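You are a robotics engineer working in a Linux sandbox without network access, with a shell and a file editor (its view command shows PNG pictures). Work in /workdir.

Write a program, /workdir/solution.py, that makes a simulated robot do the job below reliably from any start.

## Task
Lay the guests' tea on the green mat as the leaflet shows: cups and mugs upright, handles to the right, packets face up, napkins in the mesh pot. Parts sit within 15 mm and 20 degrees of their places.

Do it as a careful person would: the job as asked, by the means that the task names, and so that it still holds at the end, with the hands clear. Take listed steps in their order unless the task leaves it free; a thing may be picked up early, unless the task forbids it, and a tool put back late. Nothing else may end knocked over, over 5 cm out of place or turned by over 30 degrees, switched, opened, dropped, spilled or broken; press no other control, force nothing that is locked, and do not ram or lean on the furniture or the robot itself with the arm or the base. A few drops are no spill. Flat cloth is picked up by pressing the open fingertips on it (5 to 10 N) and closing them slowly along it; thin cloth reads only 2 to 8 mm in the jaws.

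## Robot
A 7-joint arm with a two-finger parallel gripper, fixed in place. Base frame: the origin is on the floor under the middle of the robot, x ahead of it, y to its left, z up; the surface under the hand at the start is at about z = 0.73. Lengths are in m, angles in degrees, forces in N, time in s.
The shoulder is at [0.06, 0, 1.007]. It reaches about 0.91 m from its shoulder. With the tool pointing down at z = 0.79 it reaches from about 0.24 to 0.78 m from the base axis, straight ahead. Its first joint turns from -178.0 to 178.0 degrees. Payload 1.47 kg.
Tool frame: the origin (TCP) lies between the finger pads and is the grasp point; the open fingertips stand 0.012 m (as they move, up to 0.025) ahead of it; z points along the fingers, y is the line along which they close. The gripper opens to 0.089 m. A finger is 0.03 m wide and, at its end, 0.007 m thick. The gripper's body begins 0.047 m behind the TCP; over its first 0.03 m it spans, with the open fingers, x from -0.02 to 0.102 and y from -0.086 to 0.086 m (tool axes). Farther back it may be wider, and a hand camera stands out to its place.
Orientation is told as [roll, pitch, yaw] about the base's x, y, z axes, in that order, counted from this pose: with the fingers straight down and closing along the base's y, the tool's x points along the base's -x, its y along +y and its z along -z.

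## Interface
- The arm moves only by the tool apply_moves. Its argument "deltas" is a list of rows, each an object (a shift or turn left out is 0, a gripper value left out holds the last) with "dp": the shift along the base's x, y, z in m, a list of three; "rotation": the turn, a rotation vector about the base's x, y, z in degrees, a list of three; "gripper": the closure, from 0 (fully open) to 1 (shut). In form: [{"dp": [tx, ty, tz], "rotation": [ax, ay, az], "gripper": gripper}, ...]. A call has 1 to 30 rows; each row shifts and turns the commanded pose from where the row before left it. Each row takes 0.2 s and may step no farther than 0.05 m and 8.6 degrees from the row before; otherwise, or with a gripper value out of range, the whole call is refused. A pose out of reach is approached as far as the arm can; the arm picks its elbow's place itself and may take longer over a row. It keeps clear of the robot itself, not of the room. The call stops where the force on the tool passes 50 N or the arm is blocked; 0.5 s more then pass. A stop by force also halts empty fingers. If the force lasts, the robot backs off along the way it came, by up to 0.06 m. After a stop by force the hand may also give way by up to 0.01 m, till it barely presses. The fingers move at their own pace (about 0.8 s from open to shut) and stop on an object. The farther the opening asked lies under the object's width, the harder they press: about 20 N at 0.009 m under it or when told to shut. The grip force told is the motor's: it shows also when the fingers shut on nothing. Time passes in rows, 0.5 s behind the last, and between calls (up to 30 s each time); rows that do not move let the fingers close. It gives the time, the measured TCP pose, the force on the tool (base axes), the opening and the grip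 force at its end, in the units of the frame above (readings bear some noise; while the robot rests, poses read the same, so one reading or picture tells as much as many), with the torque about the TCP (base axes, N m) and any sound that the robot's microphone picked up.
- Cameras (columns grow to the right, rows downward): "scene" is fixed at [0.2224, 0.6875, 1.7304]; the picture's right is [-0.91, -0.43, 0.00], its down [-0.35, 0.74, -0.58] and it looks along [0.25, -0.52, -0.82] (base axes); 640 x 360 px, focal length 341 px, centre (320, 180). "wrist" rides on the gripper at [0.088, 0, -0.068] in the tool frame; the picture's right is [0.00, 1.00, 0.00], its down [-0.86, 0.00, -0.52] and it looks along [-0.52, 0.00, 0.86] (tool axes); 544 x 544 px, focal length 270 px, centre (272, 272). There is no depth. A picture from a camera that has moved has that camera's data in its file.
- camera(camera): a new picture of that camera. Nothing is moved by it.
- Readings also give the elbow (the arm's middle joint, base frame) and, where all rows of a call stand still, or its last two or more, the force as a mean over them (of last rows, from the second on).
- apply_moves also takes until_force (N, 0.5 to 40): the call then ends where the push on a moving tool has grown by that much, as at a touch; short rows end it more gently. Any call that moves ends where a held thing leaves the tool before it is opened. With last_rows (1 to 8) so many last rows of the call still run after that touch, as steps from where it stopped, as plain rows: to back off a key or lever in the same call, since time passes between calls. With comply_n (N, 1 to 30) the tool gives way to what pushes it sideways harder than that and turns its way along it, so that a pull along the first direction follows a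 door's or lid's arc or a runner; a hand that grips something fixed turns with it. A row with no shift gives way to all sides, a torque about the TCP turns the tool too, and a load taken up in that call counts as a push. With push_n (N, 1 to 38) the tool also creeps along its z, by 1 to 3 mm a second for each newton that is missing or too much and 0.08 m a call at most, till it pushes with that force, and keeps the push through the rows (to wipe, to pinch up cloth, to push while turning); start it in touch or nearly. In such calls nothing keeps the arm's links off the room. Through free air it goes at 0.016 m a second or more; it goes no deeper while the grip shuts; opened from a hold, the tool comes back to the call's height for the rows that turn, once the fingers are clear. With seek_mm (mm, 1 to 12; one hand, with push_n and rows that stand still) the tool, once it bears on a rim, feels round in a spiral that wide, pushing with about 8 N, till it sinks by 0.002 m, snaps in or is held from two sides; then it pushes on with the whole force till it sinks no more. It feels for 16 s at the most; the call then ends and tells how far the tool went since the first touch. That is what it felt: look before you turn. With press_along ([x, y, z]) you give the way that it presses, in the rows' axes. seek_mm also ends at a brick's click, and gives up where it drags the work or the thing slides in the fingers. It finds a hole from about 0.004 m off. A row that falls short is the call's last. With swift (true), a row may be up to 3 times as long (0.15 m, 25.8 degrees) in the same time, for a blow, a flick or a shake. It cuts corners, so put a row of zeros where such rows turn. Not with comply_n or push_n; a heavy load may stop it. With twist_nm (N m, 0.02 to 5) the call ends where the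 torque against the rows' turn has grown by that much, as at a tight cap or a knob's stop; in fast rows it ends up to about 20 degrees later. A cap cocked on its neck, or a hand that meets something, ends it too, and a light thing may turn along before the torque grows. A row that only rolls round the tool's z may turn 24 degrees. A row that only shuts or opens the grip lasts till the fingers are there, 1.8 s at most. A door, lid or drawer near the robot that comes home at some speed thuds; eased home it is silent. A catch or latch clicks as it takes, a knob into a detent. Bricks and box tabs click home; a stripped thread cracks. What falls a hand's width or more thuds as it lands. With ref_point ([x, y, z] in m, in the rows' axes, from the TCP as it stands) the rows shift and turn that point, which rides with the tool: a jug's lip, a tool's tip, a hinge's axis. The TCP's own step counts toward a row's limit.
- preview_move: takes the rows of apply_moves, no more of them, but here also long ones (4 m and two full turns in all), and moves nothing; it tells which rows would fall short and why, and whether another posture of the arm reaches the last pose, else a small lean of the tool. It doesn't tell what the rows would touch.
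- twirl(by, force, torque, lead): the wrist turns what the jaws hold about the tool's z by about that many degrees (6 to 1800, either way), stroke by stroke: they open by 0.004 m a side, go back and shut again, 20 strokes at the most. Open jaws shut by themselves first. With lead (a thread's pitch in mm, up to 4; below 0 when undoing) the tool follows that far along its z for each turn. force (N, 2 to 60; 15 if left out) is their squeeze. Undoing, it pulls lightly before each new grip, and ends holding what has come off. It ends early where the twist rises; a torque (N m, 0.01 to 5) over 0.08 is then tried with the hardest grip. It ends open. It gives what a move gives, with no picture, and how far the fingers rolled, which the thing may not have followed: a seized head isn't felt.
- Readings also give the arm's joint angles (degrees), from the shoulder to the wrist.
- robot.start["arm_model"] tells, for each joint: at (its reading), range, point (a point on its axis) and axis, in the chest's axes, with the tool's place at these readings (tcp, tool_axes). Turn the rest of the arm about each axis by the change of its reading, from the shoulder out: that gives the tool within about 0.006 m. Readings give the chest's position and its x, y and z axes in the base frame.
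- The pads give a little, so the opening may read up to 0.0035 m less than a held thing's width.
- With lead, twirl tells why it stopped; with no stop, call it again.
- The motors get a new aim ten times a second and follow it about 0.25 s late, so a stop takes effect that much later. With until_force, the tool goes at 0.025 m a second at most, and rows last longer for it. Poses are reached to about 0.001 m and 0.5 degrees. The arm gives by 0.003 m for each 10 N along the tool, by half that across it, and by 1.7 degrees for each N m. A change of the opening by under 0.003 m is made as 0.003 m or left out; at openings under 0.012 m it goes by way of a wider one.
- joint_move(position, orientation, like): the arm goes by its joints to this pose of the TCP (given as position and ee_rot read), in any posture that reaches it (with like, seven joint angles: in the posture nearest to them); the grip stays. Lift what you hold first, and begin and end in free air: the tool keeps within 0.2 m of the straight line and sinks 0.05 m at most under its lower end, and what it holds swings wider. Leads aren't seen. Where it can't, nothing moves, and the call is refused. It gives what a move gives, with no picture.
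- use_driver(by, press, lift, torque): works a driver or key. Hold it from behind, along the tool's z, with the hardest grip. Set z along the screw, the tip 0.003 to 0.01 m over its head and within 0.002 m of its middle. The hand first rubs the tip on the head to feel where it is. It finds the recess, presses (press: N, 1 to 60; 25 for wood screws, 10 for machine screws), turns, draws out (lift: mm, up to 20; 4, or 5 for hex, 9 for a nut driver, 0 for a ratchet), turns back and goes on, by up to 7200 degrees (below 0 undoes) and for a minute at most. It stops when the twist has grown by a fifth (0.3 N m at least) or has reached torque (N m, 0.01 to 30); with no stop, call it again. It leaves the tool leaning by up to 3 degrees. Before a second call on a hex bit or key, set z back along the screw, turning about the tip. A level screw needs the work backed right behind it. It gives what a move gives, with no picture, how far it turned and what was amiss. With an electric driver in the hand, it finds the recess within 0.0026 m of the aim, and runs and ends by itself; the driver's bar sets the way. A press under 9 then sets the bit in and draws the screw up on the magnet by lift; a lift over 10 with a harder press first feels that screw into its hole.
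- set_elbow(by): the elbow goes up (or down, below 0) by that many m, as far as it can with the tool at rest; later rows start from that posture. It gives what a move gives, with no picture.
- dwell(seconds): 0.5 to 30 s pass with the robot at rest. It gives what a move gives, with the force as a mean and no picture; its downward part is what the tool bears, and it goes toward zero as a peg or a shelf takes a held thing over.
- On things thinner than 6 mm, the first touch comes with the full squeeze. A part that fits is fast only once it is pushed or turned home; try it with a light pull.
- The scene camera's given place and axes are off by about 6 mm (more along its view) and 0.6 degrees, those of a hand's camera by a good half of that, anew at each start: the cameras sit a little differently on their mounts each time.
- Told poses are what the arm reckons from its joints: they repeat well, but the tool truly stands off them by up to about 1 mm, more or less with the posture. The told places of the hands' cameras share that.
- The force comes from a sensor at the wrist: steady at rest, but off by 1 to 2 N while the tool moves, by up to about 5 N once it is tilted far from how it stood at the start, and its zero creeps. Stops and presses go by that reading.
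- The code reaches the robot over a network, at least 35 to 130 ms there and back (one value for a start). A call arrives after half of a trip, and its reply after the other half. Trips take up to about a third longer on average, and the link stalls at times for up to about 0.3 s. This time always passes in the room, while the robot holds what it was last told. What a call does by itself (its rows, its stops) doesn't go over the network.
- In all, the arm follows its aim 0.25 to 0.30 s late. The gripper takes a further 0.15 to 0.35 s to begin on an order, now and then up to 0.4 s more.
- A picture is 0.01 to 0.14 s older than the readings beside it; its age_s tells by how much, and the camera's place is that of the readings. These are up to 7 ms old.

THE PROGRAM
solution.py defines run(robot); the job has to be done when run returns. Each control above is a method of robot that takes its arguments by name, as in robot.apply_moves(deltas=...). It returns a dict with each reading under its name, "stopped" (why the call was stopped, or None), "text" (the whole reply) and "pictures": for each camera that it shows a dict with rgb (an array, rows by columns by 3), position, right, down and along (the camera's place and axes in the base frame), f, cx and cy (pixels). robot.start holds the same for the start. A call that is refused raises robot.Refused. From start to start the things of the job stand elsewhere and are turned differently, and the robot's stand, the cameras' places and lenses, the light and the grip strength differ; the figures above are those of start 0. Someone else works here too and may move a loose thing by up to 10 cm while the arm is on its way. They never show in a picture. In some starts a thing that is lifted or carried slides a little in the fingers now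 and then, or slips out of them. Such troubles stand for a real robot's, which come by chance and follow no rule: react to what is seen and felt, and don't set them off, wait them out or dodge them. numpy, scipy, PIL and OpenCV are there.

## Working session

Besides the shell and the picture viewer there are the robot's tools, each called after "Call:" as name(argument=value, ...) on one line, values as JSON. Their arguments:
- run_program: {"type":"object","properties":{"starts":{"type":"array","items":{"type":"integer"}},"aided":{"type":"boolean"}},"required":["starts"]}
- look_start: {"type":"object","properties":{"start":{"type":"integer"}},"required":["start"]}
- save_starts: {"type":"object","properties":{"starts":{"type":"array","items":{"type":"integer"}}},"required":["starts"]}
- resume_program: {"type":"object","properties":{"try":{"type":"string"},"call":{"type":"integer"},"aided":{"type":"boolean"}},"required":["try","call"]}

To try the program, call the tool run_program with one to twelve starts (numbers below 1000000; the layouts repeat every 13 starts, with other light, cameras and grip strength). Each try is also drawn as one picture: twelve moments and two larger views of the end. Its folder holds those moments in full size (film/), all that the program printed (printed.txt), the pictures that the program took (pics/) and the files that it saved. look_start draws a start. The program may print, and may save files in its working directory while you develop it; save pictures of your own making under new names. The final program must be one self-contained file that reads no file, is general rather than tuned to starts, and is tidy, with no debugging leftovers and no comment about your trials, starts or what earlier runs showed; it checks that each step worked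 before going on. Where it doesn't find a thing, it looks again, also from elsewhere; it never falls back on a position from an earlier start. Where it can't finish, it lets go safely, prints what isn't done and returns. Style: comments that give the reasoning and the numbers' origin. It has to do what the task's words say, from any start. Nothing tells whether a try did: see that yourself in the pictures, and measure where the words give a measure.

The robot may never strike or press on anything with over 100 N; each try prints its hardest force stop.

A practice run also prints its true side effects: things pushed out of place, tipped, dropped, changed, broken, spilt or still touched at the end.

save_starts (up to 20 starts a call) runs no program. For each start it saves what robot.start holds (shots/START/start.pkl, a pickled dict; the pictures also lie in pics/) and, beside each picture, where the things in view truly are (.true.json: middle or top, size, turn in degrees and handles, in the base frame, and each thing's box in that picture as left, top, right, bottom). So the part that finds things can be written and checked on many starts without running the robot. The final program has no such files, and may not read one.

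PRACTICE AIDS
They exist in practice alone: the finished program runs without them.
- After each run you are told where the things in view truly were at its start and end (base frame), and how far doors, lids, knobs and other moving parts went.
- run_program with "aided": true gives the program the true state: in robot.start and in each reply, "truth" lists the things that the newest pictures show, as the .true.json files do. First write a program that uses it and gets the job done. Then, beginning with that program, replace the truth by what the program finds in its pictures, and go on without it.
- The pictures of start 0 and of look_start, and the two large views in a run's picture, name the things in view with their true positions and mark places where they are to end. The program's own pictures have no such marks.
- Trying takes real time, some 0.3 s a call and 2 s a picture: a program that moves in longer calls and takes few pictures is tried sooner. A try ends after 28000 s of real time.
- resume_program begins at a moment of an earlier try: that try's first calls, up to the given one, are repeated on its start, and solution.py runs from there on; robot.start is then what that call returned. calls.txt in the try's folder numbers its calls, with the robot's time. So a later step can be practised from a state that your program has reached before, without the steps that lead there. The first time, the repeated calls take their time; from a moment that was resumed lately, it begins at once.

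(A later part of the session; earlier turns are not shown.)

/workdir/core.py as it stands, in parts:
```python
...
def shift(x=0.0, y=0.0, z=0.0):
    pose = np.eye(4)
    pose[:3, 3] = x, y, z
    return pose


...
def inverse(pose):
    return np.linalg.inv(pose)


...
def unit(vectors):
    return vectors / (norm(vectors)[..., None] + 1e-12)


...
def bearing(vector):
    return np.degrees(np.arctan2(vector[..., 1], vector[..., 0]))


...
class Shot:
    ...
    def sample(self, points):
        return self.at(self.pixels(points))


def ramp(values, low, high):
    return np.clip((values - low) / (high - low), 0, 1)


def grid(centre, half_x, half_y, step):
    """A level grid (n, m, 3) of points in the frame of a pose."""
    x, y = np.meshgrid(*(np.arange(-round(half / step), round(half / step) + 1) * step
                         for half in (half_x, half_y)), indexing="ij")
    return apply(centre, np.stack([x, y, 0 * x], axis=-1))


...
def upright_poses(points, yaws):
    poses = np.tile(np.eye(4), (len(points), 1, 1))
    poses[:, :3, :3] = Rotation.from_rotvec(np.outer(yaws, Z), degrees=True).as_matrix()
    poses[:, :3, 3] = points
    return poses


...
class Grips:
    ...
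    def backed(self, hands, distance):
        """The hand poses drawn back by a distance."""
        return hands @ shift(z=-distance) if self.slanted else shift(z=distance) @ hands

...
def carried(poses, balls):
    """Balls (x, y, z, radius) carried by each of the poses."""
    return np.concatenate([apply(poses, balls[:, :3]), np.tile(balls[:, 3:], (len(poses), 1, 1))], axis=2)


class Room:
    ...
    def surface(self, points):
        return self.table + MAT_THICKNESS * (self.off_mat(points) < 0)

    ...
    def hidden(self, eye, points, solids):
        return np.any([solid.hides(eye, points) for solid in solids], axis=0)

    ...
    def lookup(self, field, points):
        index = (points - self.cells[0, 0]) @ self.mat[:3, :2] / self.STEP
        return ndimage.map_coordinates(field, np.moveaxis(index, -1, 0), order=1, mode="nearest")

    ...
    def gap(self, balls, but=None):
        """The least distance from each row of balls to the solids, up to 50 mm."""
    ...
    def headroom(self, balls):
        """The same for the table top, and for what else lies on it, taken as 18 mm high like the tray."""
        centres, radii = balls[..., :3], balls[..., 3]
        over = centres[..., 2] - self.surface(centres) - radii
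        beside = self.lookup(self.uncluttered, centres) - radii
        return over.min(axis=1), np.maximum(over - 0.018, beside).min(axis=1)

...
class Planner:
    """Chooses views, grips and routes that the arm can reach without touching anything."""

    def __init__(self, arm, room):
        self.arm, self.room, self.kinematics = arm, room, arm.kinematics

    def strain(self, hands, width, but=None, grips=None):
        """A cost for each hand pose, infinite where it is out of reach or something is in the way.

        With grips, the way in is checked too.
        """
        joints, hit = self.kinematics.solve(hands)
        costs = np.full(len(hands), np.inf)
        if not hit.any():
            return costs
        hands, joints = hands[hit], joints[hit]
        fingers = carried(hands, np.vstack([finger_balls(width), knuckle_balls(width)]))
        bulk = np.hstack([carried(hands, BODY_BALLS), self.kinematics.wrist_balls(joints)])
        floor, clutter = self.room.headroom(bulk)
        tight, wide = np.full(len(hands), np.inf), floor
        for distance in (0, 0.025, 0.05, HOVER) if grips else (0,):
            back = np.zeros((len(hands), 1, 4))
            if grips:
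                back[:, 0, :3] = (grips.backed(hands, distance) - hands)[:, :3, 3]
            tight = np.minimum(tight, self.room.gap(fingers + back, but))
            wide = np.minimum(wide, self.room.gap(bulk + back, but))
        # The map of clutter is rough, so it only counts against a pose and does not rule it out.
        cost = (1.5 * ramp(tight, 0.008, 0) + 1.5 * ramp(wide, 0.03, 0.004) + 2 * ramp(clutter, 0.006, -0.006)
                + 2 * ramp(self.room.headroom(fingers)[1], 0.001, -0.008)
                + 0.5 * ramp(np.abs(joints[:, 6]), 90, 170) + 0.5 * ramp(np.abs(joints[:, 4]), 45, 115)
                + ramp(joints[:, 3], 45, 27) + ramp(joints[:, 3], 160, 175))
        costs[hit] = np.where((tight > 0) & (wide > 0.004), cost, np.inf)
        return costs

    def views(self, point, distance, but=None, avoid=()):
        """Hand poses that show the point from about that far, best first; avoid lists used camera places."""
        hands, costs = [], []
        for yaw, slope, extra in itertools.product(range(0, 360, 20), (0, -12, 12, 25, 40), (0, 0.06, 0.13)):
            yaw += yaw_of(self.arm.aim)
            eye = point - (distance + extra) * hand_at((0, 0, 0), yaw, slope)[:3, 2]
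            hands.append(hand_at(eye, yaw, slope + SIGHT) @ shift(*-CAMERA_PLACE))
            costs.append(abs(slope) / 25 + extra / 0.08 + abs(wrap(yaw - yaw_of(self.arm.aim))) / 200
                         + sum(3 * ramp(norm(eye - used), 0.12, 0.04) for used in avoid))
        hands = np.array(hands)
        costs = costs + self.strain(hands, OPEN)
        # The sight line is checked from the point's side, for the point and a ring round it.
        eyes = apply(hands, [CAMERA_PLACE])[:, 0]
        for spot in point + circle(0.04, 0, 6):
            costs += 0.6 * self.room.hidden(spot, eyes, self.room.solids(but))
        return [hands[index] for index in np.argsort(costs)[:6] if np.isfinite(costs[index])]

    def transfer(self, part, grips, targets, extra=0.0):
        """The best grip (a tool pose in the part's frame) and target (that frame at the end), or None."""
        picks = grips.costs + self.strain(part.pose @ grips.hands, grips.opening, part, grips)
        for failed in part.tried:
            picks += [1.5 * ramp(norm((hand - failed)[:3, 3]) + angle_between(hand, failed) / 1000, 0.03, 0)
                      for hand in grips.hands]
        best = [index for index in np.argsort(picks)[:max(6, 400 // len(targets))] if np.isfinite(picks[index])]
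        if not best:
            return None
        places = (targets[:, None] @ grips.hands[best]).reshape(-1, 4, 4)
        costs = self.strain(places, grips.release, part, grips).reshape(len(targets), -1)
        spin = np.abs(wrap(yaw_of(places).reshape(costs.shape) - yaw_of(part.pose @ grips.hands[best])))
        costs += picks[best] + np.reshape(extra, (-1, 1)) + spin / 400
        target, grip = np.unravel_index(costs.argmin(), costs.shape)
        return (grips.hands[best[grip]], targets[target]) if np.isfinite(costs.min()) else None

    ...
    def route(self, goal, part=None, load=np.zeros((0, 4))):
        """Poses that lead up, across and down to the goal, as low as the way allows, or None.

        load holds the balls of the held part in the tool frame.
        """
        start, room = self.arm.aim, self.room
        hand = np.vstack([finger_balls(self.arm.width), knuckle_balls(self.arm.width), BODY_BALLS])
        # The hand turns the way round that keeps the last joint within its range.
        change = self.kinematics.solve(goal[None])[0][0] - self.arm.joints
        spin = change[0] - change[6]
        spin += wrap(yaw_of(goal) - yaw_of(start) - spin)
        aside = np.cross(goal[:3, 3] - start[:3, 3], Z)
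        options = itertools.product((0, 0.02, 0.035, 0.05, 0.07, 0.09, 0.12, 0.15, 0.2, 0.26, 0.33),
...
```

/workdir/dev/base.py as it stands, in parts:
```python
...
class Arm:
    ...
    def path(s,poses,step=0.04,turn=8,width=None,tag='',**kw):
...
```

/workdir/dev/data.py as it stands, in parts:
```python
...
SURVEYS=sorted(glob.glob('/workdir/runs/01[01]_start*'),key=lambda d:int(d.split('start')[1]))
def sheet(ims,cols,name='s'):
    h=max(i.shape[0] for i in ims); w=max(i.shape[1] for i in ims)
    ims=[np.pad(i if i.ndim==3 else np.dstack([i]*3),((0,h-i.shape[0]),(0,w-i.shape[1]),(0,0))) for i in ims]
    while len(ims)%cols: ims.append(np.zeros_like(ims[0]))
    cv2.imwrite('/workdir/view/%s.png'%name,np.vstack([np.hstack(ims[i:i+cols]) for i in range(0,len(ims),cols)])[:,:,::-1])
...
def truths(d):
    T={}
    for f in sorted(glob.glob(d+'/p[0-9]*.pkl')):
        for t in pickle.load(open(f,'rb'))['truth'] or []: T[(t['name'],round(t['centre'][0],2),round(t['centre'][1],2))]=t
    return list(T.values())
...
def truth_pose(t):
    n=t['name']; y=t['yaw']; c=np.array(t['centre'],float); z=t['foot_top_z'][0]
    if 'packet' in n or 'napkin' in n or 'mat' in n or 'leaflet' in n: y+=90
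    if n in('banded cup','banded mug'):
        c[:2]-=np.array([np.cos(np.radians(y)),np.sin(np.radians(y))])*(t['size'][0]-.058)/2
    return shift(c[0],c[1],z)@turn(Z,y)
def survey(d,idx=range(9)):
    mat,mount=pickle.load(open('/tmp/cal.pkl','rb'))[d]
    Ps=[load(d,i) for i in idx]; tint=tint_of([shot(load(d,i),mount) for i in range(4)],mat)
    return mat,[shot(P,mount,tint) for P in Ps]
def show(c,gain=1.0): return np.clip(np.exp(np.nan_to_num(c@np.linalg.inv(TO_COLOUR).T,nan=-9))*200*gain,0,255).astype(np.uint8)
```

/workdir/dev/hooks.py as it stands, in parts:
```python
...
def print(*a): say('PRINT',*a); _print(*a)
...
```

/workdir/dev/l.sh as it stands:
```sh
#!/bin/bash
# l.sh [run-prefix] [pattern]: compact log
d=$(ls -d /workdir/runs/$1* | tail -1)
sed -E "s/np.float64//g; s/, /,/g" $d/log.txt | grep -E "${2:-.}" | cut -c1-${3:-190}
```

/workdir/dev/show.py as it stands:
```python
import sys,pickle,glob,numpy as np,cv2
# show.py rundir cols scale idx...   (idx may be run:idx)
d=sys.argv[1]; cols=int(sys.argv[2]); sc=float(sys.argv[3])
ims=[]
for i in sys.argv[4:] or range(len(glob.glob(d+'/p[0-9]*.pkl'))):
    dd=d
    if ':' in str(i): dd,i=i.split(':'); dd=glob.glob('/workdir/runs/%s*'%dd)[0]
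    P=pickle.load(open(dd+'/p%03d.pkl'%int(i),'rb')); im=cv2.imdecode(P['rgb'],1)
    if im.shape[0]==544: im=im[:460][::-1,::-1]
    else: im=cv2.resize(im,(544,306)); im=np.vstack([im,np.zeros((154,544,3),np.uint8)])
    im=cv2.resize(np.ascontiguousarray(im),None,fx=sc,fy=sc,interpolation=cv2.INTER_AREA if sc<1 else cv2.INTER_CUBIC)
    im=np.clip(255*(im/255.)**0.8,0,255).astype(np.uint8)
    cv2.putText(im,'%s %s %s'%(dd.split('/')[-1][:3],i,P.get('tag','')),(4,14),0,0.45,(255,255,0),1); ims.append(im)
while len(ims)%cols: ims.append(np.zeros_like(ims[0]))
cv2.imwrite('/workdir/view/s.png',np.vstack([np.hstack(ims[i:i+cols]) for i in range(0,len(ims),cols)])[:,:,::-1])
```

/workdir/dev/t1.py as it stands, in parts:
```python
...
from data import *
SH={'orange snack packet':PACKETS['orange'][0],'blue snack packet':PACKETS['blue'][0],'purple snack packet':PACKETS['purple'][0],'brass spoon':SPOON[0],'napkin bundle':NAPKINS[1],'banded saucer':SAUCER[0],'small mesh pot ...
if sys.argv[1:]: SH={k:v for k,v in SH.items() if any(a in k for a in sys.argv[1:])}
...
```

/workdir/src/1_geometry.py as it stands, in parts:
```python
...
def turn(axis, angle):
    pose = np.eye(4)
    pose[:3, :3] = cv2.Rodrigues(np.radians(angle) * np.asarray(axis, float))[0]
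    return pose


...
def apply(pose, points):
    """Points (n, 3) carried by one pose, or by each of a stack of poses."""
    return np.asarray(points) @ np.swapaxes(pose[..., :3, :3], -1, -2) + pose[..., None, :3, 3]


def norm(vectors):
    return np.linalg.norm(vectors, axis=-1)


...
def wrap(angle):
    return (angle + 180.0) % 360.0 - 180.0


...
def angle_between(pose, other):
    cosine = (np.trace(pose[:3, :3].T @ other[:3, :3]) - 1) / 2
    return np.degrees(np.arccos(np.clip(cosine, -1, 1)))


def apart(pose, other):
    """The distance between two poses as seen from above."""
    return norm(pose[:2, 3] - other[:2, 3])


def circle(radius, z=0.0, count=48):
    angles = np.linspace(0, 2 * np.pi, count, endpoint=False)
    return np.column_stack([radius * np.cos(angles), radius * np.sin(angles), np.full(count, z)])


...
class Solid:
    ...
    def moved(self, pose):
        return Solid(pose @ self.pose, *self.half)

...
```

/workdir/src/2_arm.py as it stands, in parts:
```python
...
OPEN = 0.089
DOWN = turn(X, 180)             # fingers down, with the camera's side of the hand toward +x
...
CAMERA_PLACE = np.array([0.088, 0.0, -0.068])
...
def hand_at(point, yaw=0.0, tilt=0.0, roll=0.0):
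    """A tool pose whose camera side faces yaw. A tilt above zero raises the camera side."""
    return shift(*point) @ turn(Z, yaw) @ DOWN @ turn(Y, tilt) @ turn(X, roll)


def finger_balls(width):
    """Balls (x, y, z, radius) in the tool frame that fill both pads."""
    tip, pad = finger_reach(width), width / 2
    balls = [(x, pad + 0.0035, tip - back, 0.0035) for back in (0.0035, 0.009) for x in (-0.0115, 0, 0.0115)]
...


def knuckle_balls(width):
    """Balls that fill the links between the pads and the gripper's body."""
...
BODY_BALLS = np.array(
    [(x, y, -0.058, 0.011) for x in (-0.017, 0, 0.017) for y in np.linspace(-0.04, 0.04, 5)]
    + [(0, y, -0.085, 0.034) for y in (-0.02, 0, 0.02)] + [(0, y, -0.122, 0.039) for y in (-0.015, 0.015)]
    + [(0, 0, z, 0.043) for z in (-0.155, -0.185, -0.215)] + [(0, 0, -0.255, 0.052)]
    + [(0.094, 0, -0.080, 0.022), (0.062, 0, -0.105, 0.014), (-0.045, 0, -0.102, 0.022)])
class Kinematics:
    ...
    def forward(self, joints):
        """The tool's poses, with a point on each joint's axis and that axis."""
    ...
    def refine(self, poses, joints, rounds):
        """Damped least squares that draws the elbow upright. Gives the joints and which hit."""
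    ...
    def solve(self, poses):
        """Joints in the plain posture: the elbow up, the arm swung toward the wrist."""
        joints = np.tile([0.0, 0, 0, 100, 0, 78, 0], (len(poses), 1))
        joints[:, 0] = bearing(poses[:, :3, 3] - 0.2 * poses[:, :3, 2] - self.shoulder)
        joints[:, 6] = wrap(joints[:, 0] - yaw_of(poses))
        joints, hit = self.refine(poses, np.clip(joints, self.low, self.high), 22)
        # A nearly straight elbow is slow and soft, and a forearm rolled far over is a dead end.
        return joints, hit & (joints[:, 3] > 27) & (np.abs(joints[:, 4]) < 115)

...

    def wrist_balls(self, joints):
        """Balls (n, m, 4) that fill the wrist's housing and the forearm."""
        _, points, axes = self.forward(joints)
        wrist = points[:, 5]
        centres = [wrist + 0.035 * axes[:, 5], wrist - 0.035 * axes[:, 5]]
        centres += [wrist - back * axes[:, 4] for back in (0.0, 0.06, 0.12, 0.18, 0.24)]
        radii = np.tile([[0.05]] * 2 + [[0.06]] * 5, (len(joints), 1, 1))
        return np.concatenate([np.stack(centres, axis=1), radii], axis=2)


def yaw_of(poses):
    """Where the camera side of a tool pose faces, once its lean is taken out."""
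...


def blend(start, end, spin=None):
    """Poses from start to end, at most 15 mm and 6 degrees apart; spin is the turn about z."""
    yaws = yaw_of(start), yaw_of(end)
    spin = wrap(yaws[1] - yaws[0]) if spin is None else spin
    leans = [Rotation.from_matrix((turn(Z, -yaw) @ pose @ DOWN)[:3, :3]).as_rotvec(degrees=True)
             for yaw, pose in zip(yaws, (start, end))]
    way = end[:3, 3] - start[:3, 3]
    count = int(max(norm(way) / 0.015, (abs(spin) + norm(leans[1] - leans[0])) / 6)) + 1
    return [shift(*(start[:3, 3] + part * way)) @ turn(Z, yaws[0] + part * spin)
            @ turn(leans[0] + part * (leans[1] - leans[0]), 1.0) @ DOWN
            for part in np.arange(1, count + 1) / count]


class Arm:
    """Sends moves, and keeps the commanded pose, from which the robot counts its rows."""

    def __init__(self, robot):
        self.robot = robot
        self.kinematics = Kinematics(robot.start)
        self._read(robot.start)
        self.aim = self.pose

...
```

```bash
cd /workdir && python3 - <<'E'
import sys; sys.path.insert(0,'dev')
from data import *
ab={'orange snack packet':'po','blue snack packet':'pb','purple snack packet':'pp','brass spoon':'sp','napkin bundle':'na','banded saucer':'sa','small mesh pot':'pot','banded mug':'mug','banded cup':'cup'}
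ims=[]
for d in SURVEYS:
    T=truths(d); mat,S=survey(d,[0,4,5,6,7,8])
    o=[]
    for t in sorted(T,key=lambda t:t['name']):
        if t['name'] in('banded cup','banded mug','brass spoon','napkin bundle','small mesh pot'):
            q=inverse(mat)@truth_pose(t); o.append('%s(%.2f %.2f %.0f%s)'%(ab[t['name']],q[0,3],q[1,3],bearing(q[:,0]),'' if abs(q[2,3]+.002)<.004 else ' z%.3f'%q[2,3]))
    print(int(d[-2:])%13,' '.join(o))
    pts=grid(mat@shift(.12,.05,0),.34,.62,.003); best=np.zeros(pts.shape[:2]); im=np.zeros(pts.shape,np.uint8)
    for s in S:
        c=s.sample(pts); w=unit(s.pose[:3,3]-pts)[...,2]*np.isfinite(c[...,0]); m=w>best; im[m]=show(c,1.5)[m]; best[m]=w[m]
    im=np.ascontiguousarray(im[::-1,::-1]); cv2.putText(im,str(int(d[-2:])%13),(4,16),0,.6,(255,255,0),2); ims.append(im)
sheet(ims,4)
E
```

```text
0 cup(-0.10 0.41 -168) cup(-0.09 0.31 -177) mug(0.01 0.42 -168) mug(0.02 0.33 -177) sp(-0.01 0.19 135) sp(0.18 0.51 6) na(0.28 -0.32 90) pot(0.27 0.31 27)
1 cup(-0.11 0.41 -172) cup(-0.10 0.32 179) mug(0.00 0.41 -172) mug(0.00 0.32 179) sp(0.36 0.25 166) sp(-0.04 0.15 85) na(0.20 -0.37 77) pot(0.15 0.27 166)
2 cup(-0.10 0.37 -174) cup(-0.10 0.28 177) mug(0.01 0.37 -174) mug(0.01 0.28 177) sp(0.10 0.11 160) sp(0.30 0.33 -177) na(0.27 -0.33 122) pot(0.13 0.29 173)
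3 cup(-0.10 0.42 -169) cup(-0.09 0.32 -178) mug(0.01 0.43 -169) mug(0.02 0.33 -178) sp(0.24 0.36 -115) sp(0.07 0.13 -126) na(0.23 -0.32 64) pot(0.15 0.29 -176)
4 cup(-0.10 0.38 -172) cup(-0.09 0.29 179) mug(0.01 0.38 -172) mug(0.02 0.29 179) sp(0.05 0.10 -160) sp(-0.03 0.17 178) na(0.29 -0.31 117) pot(0.34 0.28 92)
5 cup(-0.09 0.41 178) cup(-0.10 0.32 169) mug(0.02 0.39 178) mug(0.01 0.30 169) sp(0.34 0.36 -108) sp(0.13 0.19 -150) na(0.25 -0.36 66) pot(0.15 0.28 -178)
6 cup(-0.11 0.38 -174) cup(-0.11 0.29 177) mug(-0.00 0.38 -174) mug(-0.00 0.29 177) sp(-0.08 0.48 -173) sp(0.34 0.25 -124) na(0.24 -0.33 101) pot(0.16 0.29 -171)
7 cup(-0.09 0.42 -174) cup(-0.09 0.33 177) mug(0.02 0.42 -174) mug(0.02 0.33 177) sp(0.13 0.33 -83 z0.007) sp(0.17 0.48 -39) na(0.29 -0.31 62) pot(0.29 0.28 -17)
8 cup(-0.09 0.39 180) cup(-0.10 0.30 171) mug(0.02 0.38 180) mug(0.01 0.29 171) sp(0.14 0.31 -83 z0.008) sp(0.20 0.37 -82) na(0.23 -0.32 66) pot(0.27 0.31 77)
9 cup(-0.08 0.44 180) cup(-0.09 0.35 171) mug(0.02 0.43 180) mug(0.01 0.34 171) sp(-0.01 0.17 -7) sp(0.30 0.34 -110) na(0.21 -0.36 88) pot(0.14 0.27 176)
10 cup(-0.10 0.41 -171) cup(-0.10 0.31 180) mug(0.01 0.41 -171) mug(0.01 0.32 180) sp(0.09 0.13 -109) sp(0.23 0.47 -21) na(0.17 -0.30 91) pot(0.13 0.27 -178)
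11 cup(-0.09 0.38 -177) cup(-0.10 0.29 174) mug(0.02 0.38 -177) mug(0.01 0.28 174) sp(0.32 0.35 -125) sp(0.13 0.48 73 z-0.007) na(0.19 -0.34 105) pot(0.13 0.29 180)
12 cup(-0.09 0.41 -174) cup(-0.09 0.32 177) mug(0.01 0.41 -174) mug(0.02 0.32 177) sp(0.28 0.28 161) sp(0.11 0.14 -173) na(0.20 -0.34 99) pot(0.14 0.28 -179)
```

View /workdir/view/s.png

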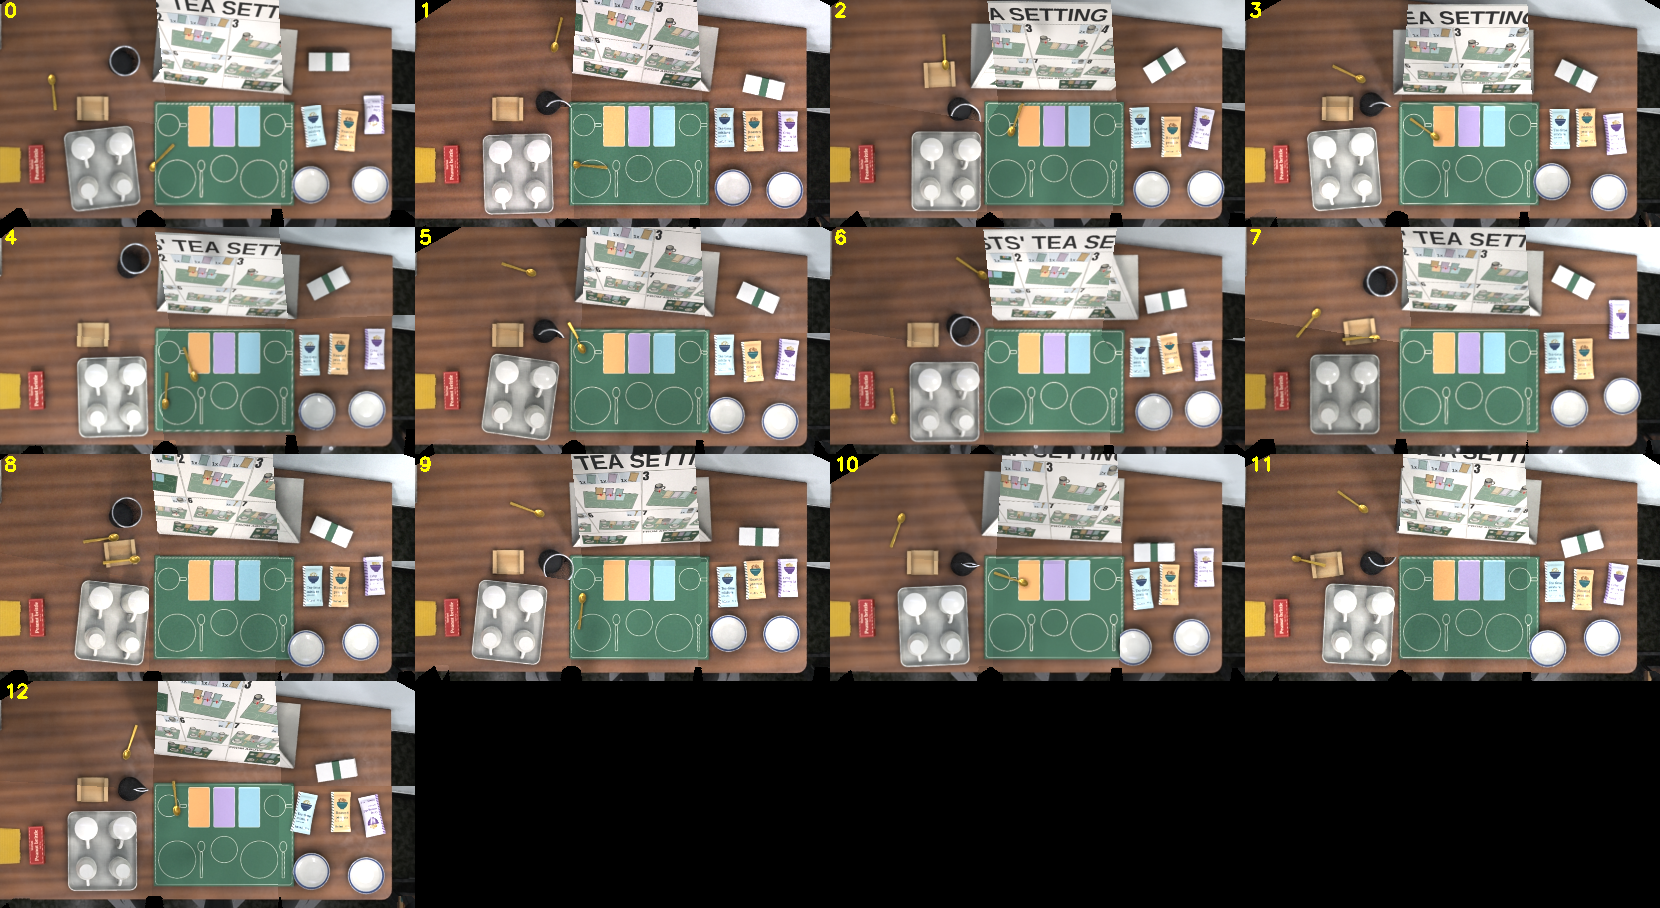

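```bash
cd /workdir && dev/l.sh 014 'pic .* (mug|saucer)' 60 | tr '\n' ';' | sed 's/  #[0-9]* pic//g'; python3 - <<'E'
import sys; sys.path.insert(0,'dev')
from data import *
print([ (int(d[-2:])%13,t['name'],t['tilt']) for d in SURVEYS for t in truths(d) if 'packet' in t['name'] and t['tilt']>3])
E
```

```text
 29 look mug; 30 fetch mug; 31 at mug; 32 held mug; 33 look mug; 34 fetch mug; 35 at mug; 36 held mug; 37 at mug; 38 held mug; 39 look mug; 40 fetch mug; 41 at mug; 42 held mug; 43 look mug; 44 look mug; 45 fetch mug; 46 at mug; 47 held mug; 48 look mug; 49 fetch mug; 50 at mug; 51 held mug; 52 at mug; 53 held mug; 54 look mug; 55 fetch mug; 56 at mug; 57 held mug; 58 look mug; 59 look saucer; 60 fetch saucer; 61 at saucer; 62 held saucer; 63 look saucer; 64 look saucer; 65 fetch saucer; 66 at saucer; 67 held saucer; 68 look saucer;[]
```

```bash
cd /workdir && python3 dev/show.py runs/014_start16 4 0.75 29 30 31 32 33 34 36 37 38 39 40 42 43 60 62 63
```

```text
(no output)
```

View /workdir/view/s.png

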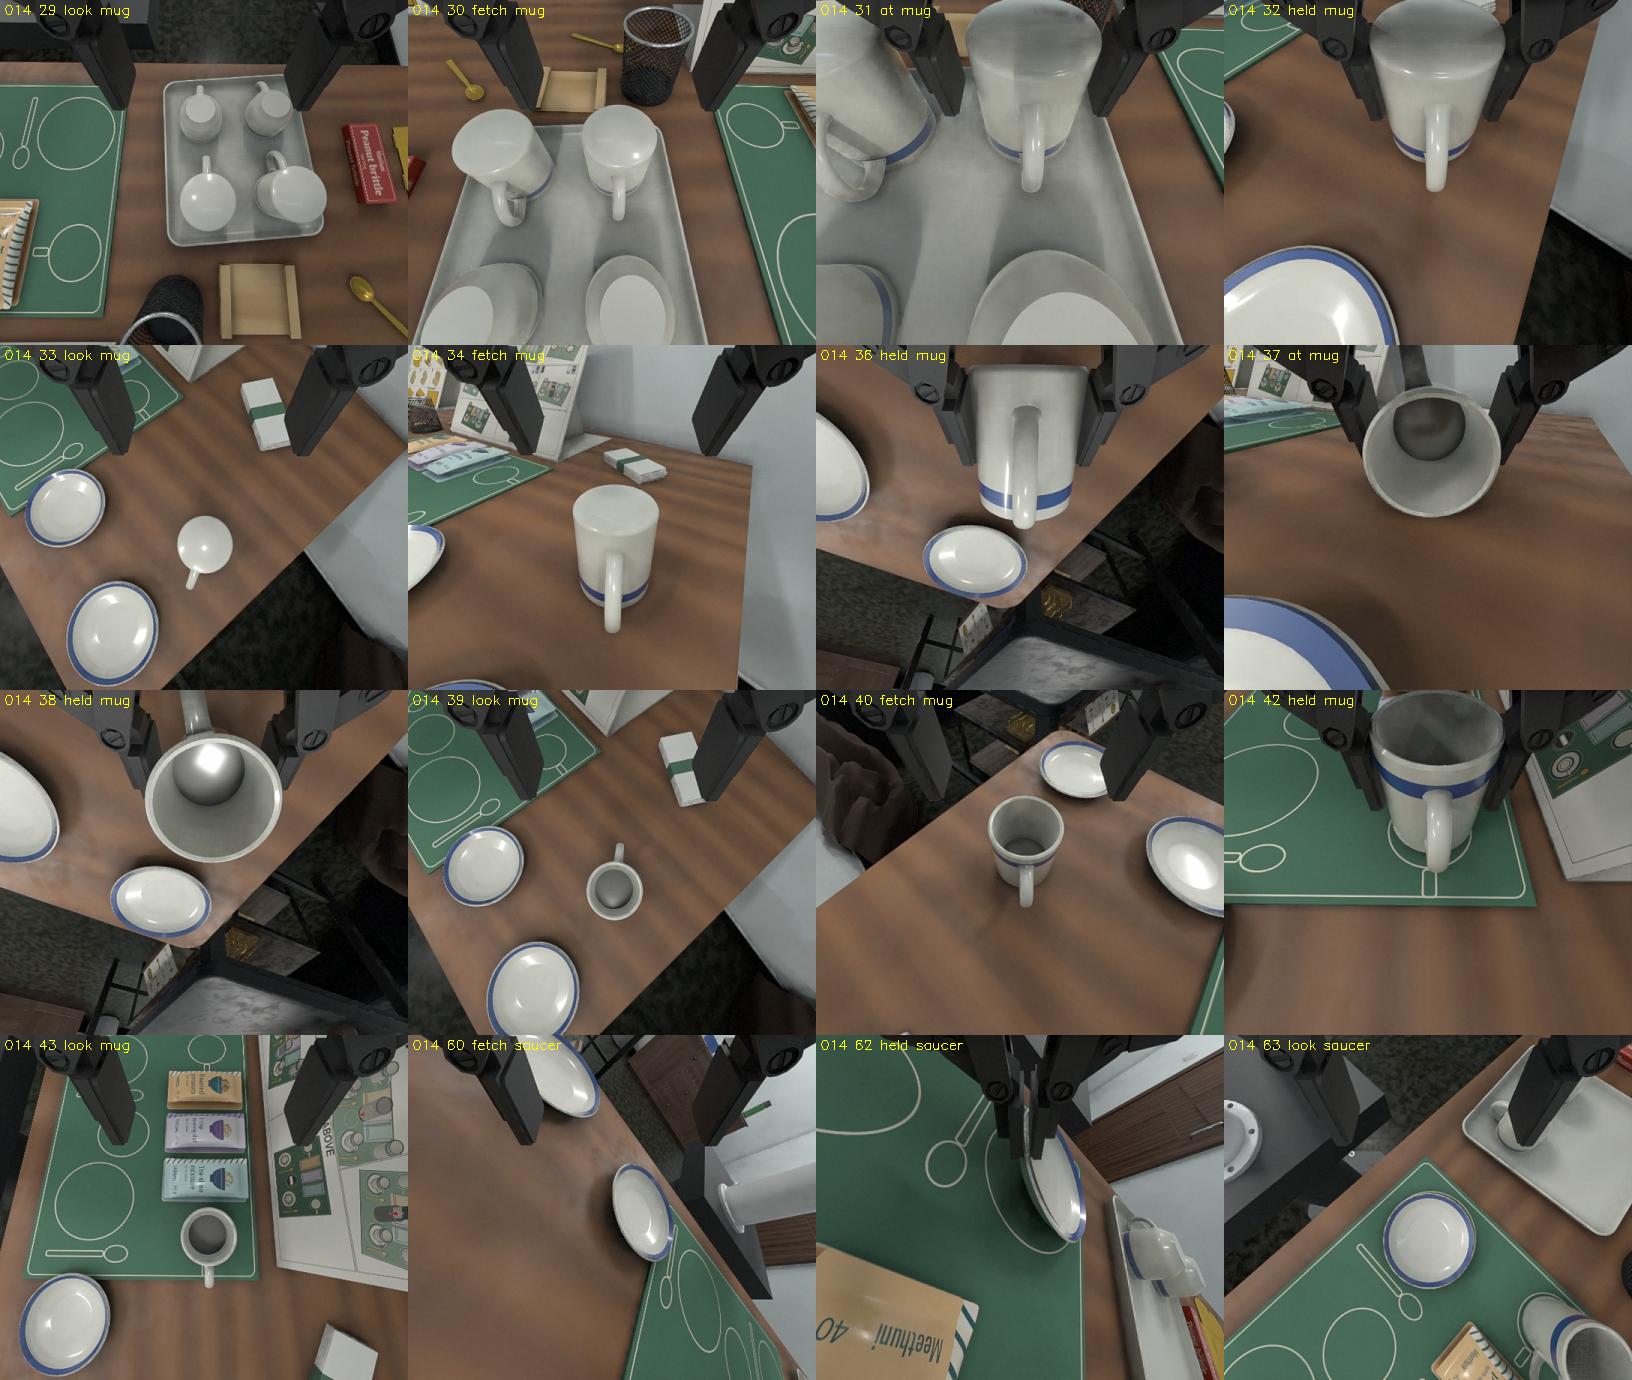

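```bash
cd /workdir && python3 - <<'E'
import re
p='src/2_arm.py'; s=open(p).read()
old=s[s.index("        # A nearly straight elbow is slow"):s.index("    def wrist_balls")]
new='''        # A nearly straight elbow is slow and soft, a forearm rolled far over is a dead end, and
        # at a nearly straight wrist the arm flips into other postures.
        return joints, hit & (joints[:, 3] > 27) & (np.abs(joints[:, 4]) < 115) & (joints[:, 5] > 22)

'''
s=s.replace(old,new)
old=s[s.index("def blend(start"):s.index("class Arm:")]
new='''def blend(start, end, spin=None, count=1):
    """At least count poses from start to end, at most 20 mm and 7 degrees apart.

    The hand turns about z by spin, or else the short way round, while its lean changes evenly.
    """
    yaws = yaw_of(start), yaw_of(end)
    spin = wrap(yaws[1] - yaws[0]) if spin is None else spin
    leans = [Rotation.from_matrix((turn(Z, -yaw) @ pose @ DOWN)[:3, :3]).as_rotvec(degrees=True)
             for yaw, pose in zip(yaws, (start, end))]
    way = end[:3, 3] - start[:3, 3]
    count = max(count, int(max(norm(way) / 0.02, (abs(spin) + norm(leans[1] - leans[0])) / 7)) + 1)
    return np.array([shift(*(start[:3, 3] + part * way)) @ turn(Z, yaws[0] + part * spin)
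                     @ turn(leans[0] + part * (leans[1] - leans[0]), 1.0) @ DOWN
                     for part in np.arange(1, count + 1) / count])


'''
s=s.replace(old,new)
open(p,'w').write(s)
E
cat > src/7_planning.py <<'E'

# ---------------------------------------------------------------------------- planning

HOVER = 0.08                        # from here the hand camera sees a thing between the fingertips
LANDING = 0.025                     # from this height on, a thing is lowered by feel
SIGHT = 16                          # at this tilt the clear middle of its picture looks straight down


def viewing(point, yaw, slope, distance):
    """The hand pose that shows a point from a distance, along a line that leans by slope."""
    eye = point - distance * hand_at((0, 0, 0), yaw, slope)[:3, 2]
    return hand_at(eye, yaw, slope + SIGHT) @ shift(*-CAMERA_PLACE)


class Planner:
    """Chooses views, grips and routes that the arm can reach without touching anything."""

    def __init__(self, arm, room):
        self.arm, self.room, self.kinematics = arm, room, arm.kinematics

    def strain(self, hands, width, but=None, grips=None):
        """A cost for each hand pose, infinite where it is out of reach or something is in the way.

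        With grips, the way in is checked too.
        """
        joints, hit = self.kinematics.solve(hands)
        costs = np.full(len(hands), np.inf)
        if not hit.any():
            return costs
        hands, joints = hands[hit], joints[hit]
        fingers = carried(hands, np.vstack([finger_balls(width), knuckle_balls(width)]))
        bulk = np.hstack([carried(hands, BODY_BALLS), self.kinematics.wrist_balls(joints)])
        floor, clutter = self.room.headroom(bulk)
        tight, wide = np.full(len(hands), np.inf), floor
        for distance in (0, 0.025, 0.05, HOVER) if grips else (0,):
            back = np.zeros((len(hands), 1, 4))
            if grips:
                back[:, 0, :3] = (grips.backed(hands, distance) - hands)[:, :3, 3]
            tight = np.minimum(tight, self.room.gap(fingers + back, but))
            wide = np.minimum(wide, self.room.gap(bulk + back, but))
        # The map of clutter is rough, so it only counts against a pose and does not rule it out.
        cost = (1.5 * ramp(tight, 0.008, 0) + 1.5 * ramp(wide, 0.03, 0.004) + 2 * ramp(clutter, 0.006, -0.006)
                + 2 * ramp(self.room.headroom(fingers)[1], 0.001, -0.008)
                + 0.5 * ramp(np.abs(joints[:, 6]), 90, 170) + 0.5 * ramp(np.abs(joints[:, 4]), 45, 115)
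                + ramp(joints[:, 3], 45, 27) + ramp(joints[:, 3], 160, 175) + ramp(joints[:, 5], 40, 22))
        costs[hit] = np.where((tight > 0) & (wide > 0.004), cost, np.inf)
        return costs

    def views(self, point, distance, but=None, avoid=()):
        """Hand poses that show the point from about that far, best first; avoid lists used camera places."""
        options = np.array(list(itertools.product(range(-180, 180, 20), (0, -12, 12, 25, 40), (0, 0.06, 0.13))))
        hands = np.array([viewing(point, yaw_of(self.arm.aim) + spin, slope, distance + extra)
                          for spin, slope, extra in options])
        costs = np.abs(options) @ (1 / 200, 1 / 25, 1 / 0.08) + self.strain(hands, OPEN)
        eyes = apply(hands, [CAMERA_PLACE])[:, 0]
        for used in avoid:
            costs += 3 * ramp(norm(eyes - used), 0.12, 0.04)
        # The sight line is checked from the point's side, for a ring round it.
        for spot in point + circle(0.04, 0, 6):
            costs += 0.6 * self.room.hidden(spot, eyes, self.room.solids(but))
        return [hands[index] for index in cheapest(costs, 8)]

    def transfer(self, part, grips, targets, extra=0.0):
        """The best grip (a tool pose in the part's frame) and target (that frame at the end), or None."""
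        picks = grips.costs + self.strain(part.pose @ grips.hands, grips.opening, part, grips)
        for failed in part.tried:
            picks += [1.5 * ramp(norm((hand - failed)[:3, 3]) + angle_between(hand, failed) / 1000, 0.03, 0)
                      for hand in grips.hands]
        best = cheapest(picks, max(8, 600 // len(targets)))
        if not best:
            return None
        places = (targets[:, None] @ grips.hands[best]).reshape(-1, 4, 4)
        costs = self.strain(places, grips.release, part, grips).reshape(len(targets), -1)
        spin = np.abs(wrap(yaw_of(places).reshape(costs.shape) - yaw_of(part.pose @ grips.hands[best])))
        costs += picks[best] + np.reshape(extra, (-1, 1)) + spin / 400
        for index in cheapest(costs.ravel(), 12):
            hand, target = grips.hands[best[index % len(best)]], targets[index // len(best)]
            pick = part.pose @ hand
            joints, hit = self.kinematics.solve(np.array([pick, grips.backed(pick, HOVER)]))
            if hit.all() and self.route(shift(z=LANDING) @ target @ hand, (part, grips, hand), (pick, joints[0])) is not None:
                return hand, target
        return None

    def free_poses(self, part, outline, yaws, for_long):
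        """Level poses for a part with room round its outline, and their costs.

        For a long stay it keeps off the places that are filled before its turn comes.
        """
        room = self.room
        solids = room.solids(part)
        if for_long:
            solids += [solid.moved(other.place) for other in room.parts[:room.parts.index(part) + 1]
                       for solid in other.shapes[0].solids]
        space = np.min([room.free] + [solid.distance(room.cells + 0.012 * Z) for solid in solids], axis=0)
        points = room.cells[::8, ::8][space[::8, ::8] > 0.025]
        points[:, 2] = room.surface(points)
        yaws = bearing(room.mat[:, 0]) + np.array(yaws)
        poses = upright_poses(np.repeat(points, len(yaws), axis=0), np.tile(yaws, len(points)))
        outlines = apply(poses, outline)
        margins, off_mat = room.lookup(space, outlines).min(axis=1), room.off_mat(outlines)
        level = (off_mat.min(axis=1) > 0) | (off_mat.max(axis=1) < 0.005)
        # The arm is at its most nimble 0.4 to 0.6 m from its axis.
        out = norm((poses[:, :3, 3] - self.kinematics.shoulder)[:, :2])
        costs = (norm(poses[:, :3, 3] - part.pose[:3, 3]) / 0.6 + 2 * ramp(margins, 0.045, 0.01)
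                 + ramp(out, 0.4, 0.28) + 2 * ramp(out, 0.58, 0.75))
        best = cheapest(np.where(level & (margins > 0.01), costs, np.inf), 600)
        return poses[best], costs[best]

    def route(self, goal, held=None, start=None):
        """Poses that lead up, across and down to the goal, as low as the way allows, or None.

        held is (part, grips, hand pose in its frame); start is (pose, joints), or else the arm's own.
        """
        room, kinematics = self.room, self.kinematics
        start, joints = start or (self.arm.aim, self.arm.joints)
        part, width = (held[0], held[1].width) if held else (None, self.arm.width)
        hand = np.vstack([finger_balls(width), knuckle_balls(width), BODY_BALLS])
        bulk = np.vstack([hand, carried(inverse(held[2])[None], part.shape.balls)[0]]) if held else hand
        final = kinematics.solve(goal[None])[0][0]
        options = itertools.product((0, 0.015, 0.03, 0.045, 0.06, 0.08, 0.1, 0.125, 0.15, 0.2, 0.26, 0.33),
                                    (0, 0.05, -0.05, 0.11, -0.11), (0.024, 0.007), (True, False) if held else (False,))
        for rise, bend, margin, level in sorted(options, key=lambda way: way[0] + 0.3 * abs(way[1]) - 8 * way[2] - 0.2 * way[3]):
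            height = min(start[2, 3], goal[2, 3]) + rise
            first, last = (shift(z=max(0, height - pose[2, 3])) @ pose for pose in (start, goal))
            balls = carried(np.array([first, last]), bulk)
            if min(np.min(room.headroom(balls)), room.gap(balls, part).min()) < margin:
                continue
            ends, hit = kinematics.refine(np.array([first, last]), np.array([joints, final]), 10)
            if not hit.all():
                continue
            middle = self.arc(first, last, ends, bend, level)
            balls = carried(middle, bulk)
            if np.min(room.headroom(balls)) < margin or room.gap(balls, part).min() < margin:
                continue
            legs = blend(start, first), middle, blend(last, goal)
            stops = joints, *ends, final
            path = np.vstack(legs)
            guess = np.vstack([np.linspace(*stops[k:k + 2], len(leg) + 1)[1:] for k, leg in enumerate(legs)])
            track, hit = kinematics.refine(path, guess, 8)
            if not hit.all() or track[:, 5].min() < min(16, joints[5] - 3) or np.abs(np.diff(track, axis=0)).max() > 25:
                continue
            gaps = room.gap(np.hstack([carried(path, hand), kinematics.wrist_balls(track)]), part)
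            if gaps.min() > min(0.002, gaps[0], gaps[-1]) - 0.001:
                return path
        return None

    def arc(self, first, last, ends, bend, level):
        """The way that turns the joints evenly, bent outward by bend. With level, a held thing stays so."""
        change = ends[1] - ends[0]
        # The hand turns the way round that keeps the last joint within its range.
        spin = change[0] - change[6]
        spin += wrap(yaw_of(last) - yaw_of(first) - spin)
        length = norm((last - first)[:3, 3]) + 3 * abs(bend)
        poses = blend(first, last, spin, int(max(np.abs(change).sum() / 8, length / 0.02)) + 1)
        parts = np.arange(1, len(poses) + 1)[:, None] / len(poses)
        swung = self.kinematics.forward(ends[0] + parts * change)[0]
        outward = unit((swung[:, :3, 3] - self.kinematics.shoulder)[:, :2])
        poses[:-1, :2, 3] = (swung[:, :2, 3] + bend * np.sin(np.pi * parts) * outward)[:-1]
        if not level:
            poses[:-1, :3, :3] = swung[:-1, :3, :3]
        return poses
E
python3 - <<'E'
p='/workdir/src/1_geometry.py'; s=open(p).read()
s=s.replace('''def circle(radius''','''def cheapest(costs, count):
    """The indices of the least costs, without the infinite ones."""
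    return [index for index in np.argsort(costs)[:count] if np.isfinite(costs[index])]


def circle(radius''',1)
open(p,'w').write(s)
E
```

```text
(no output)
```

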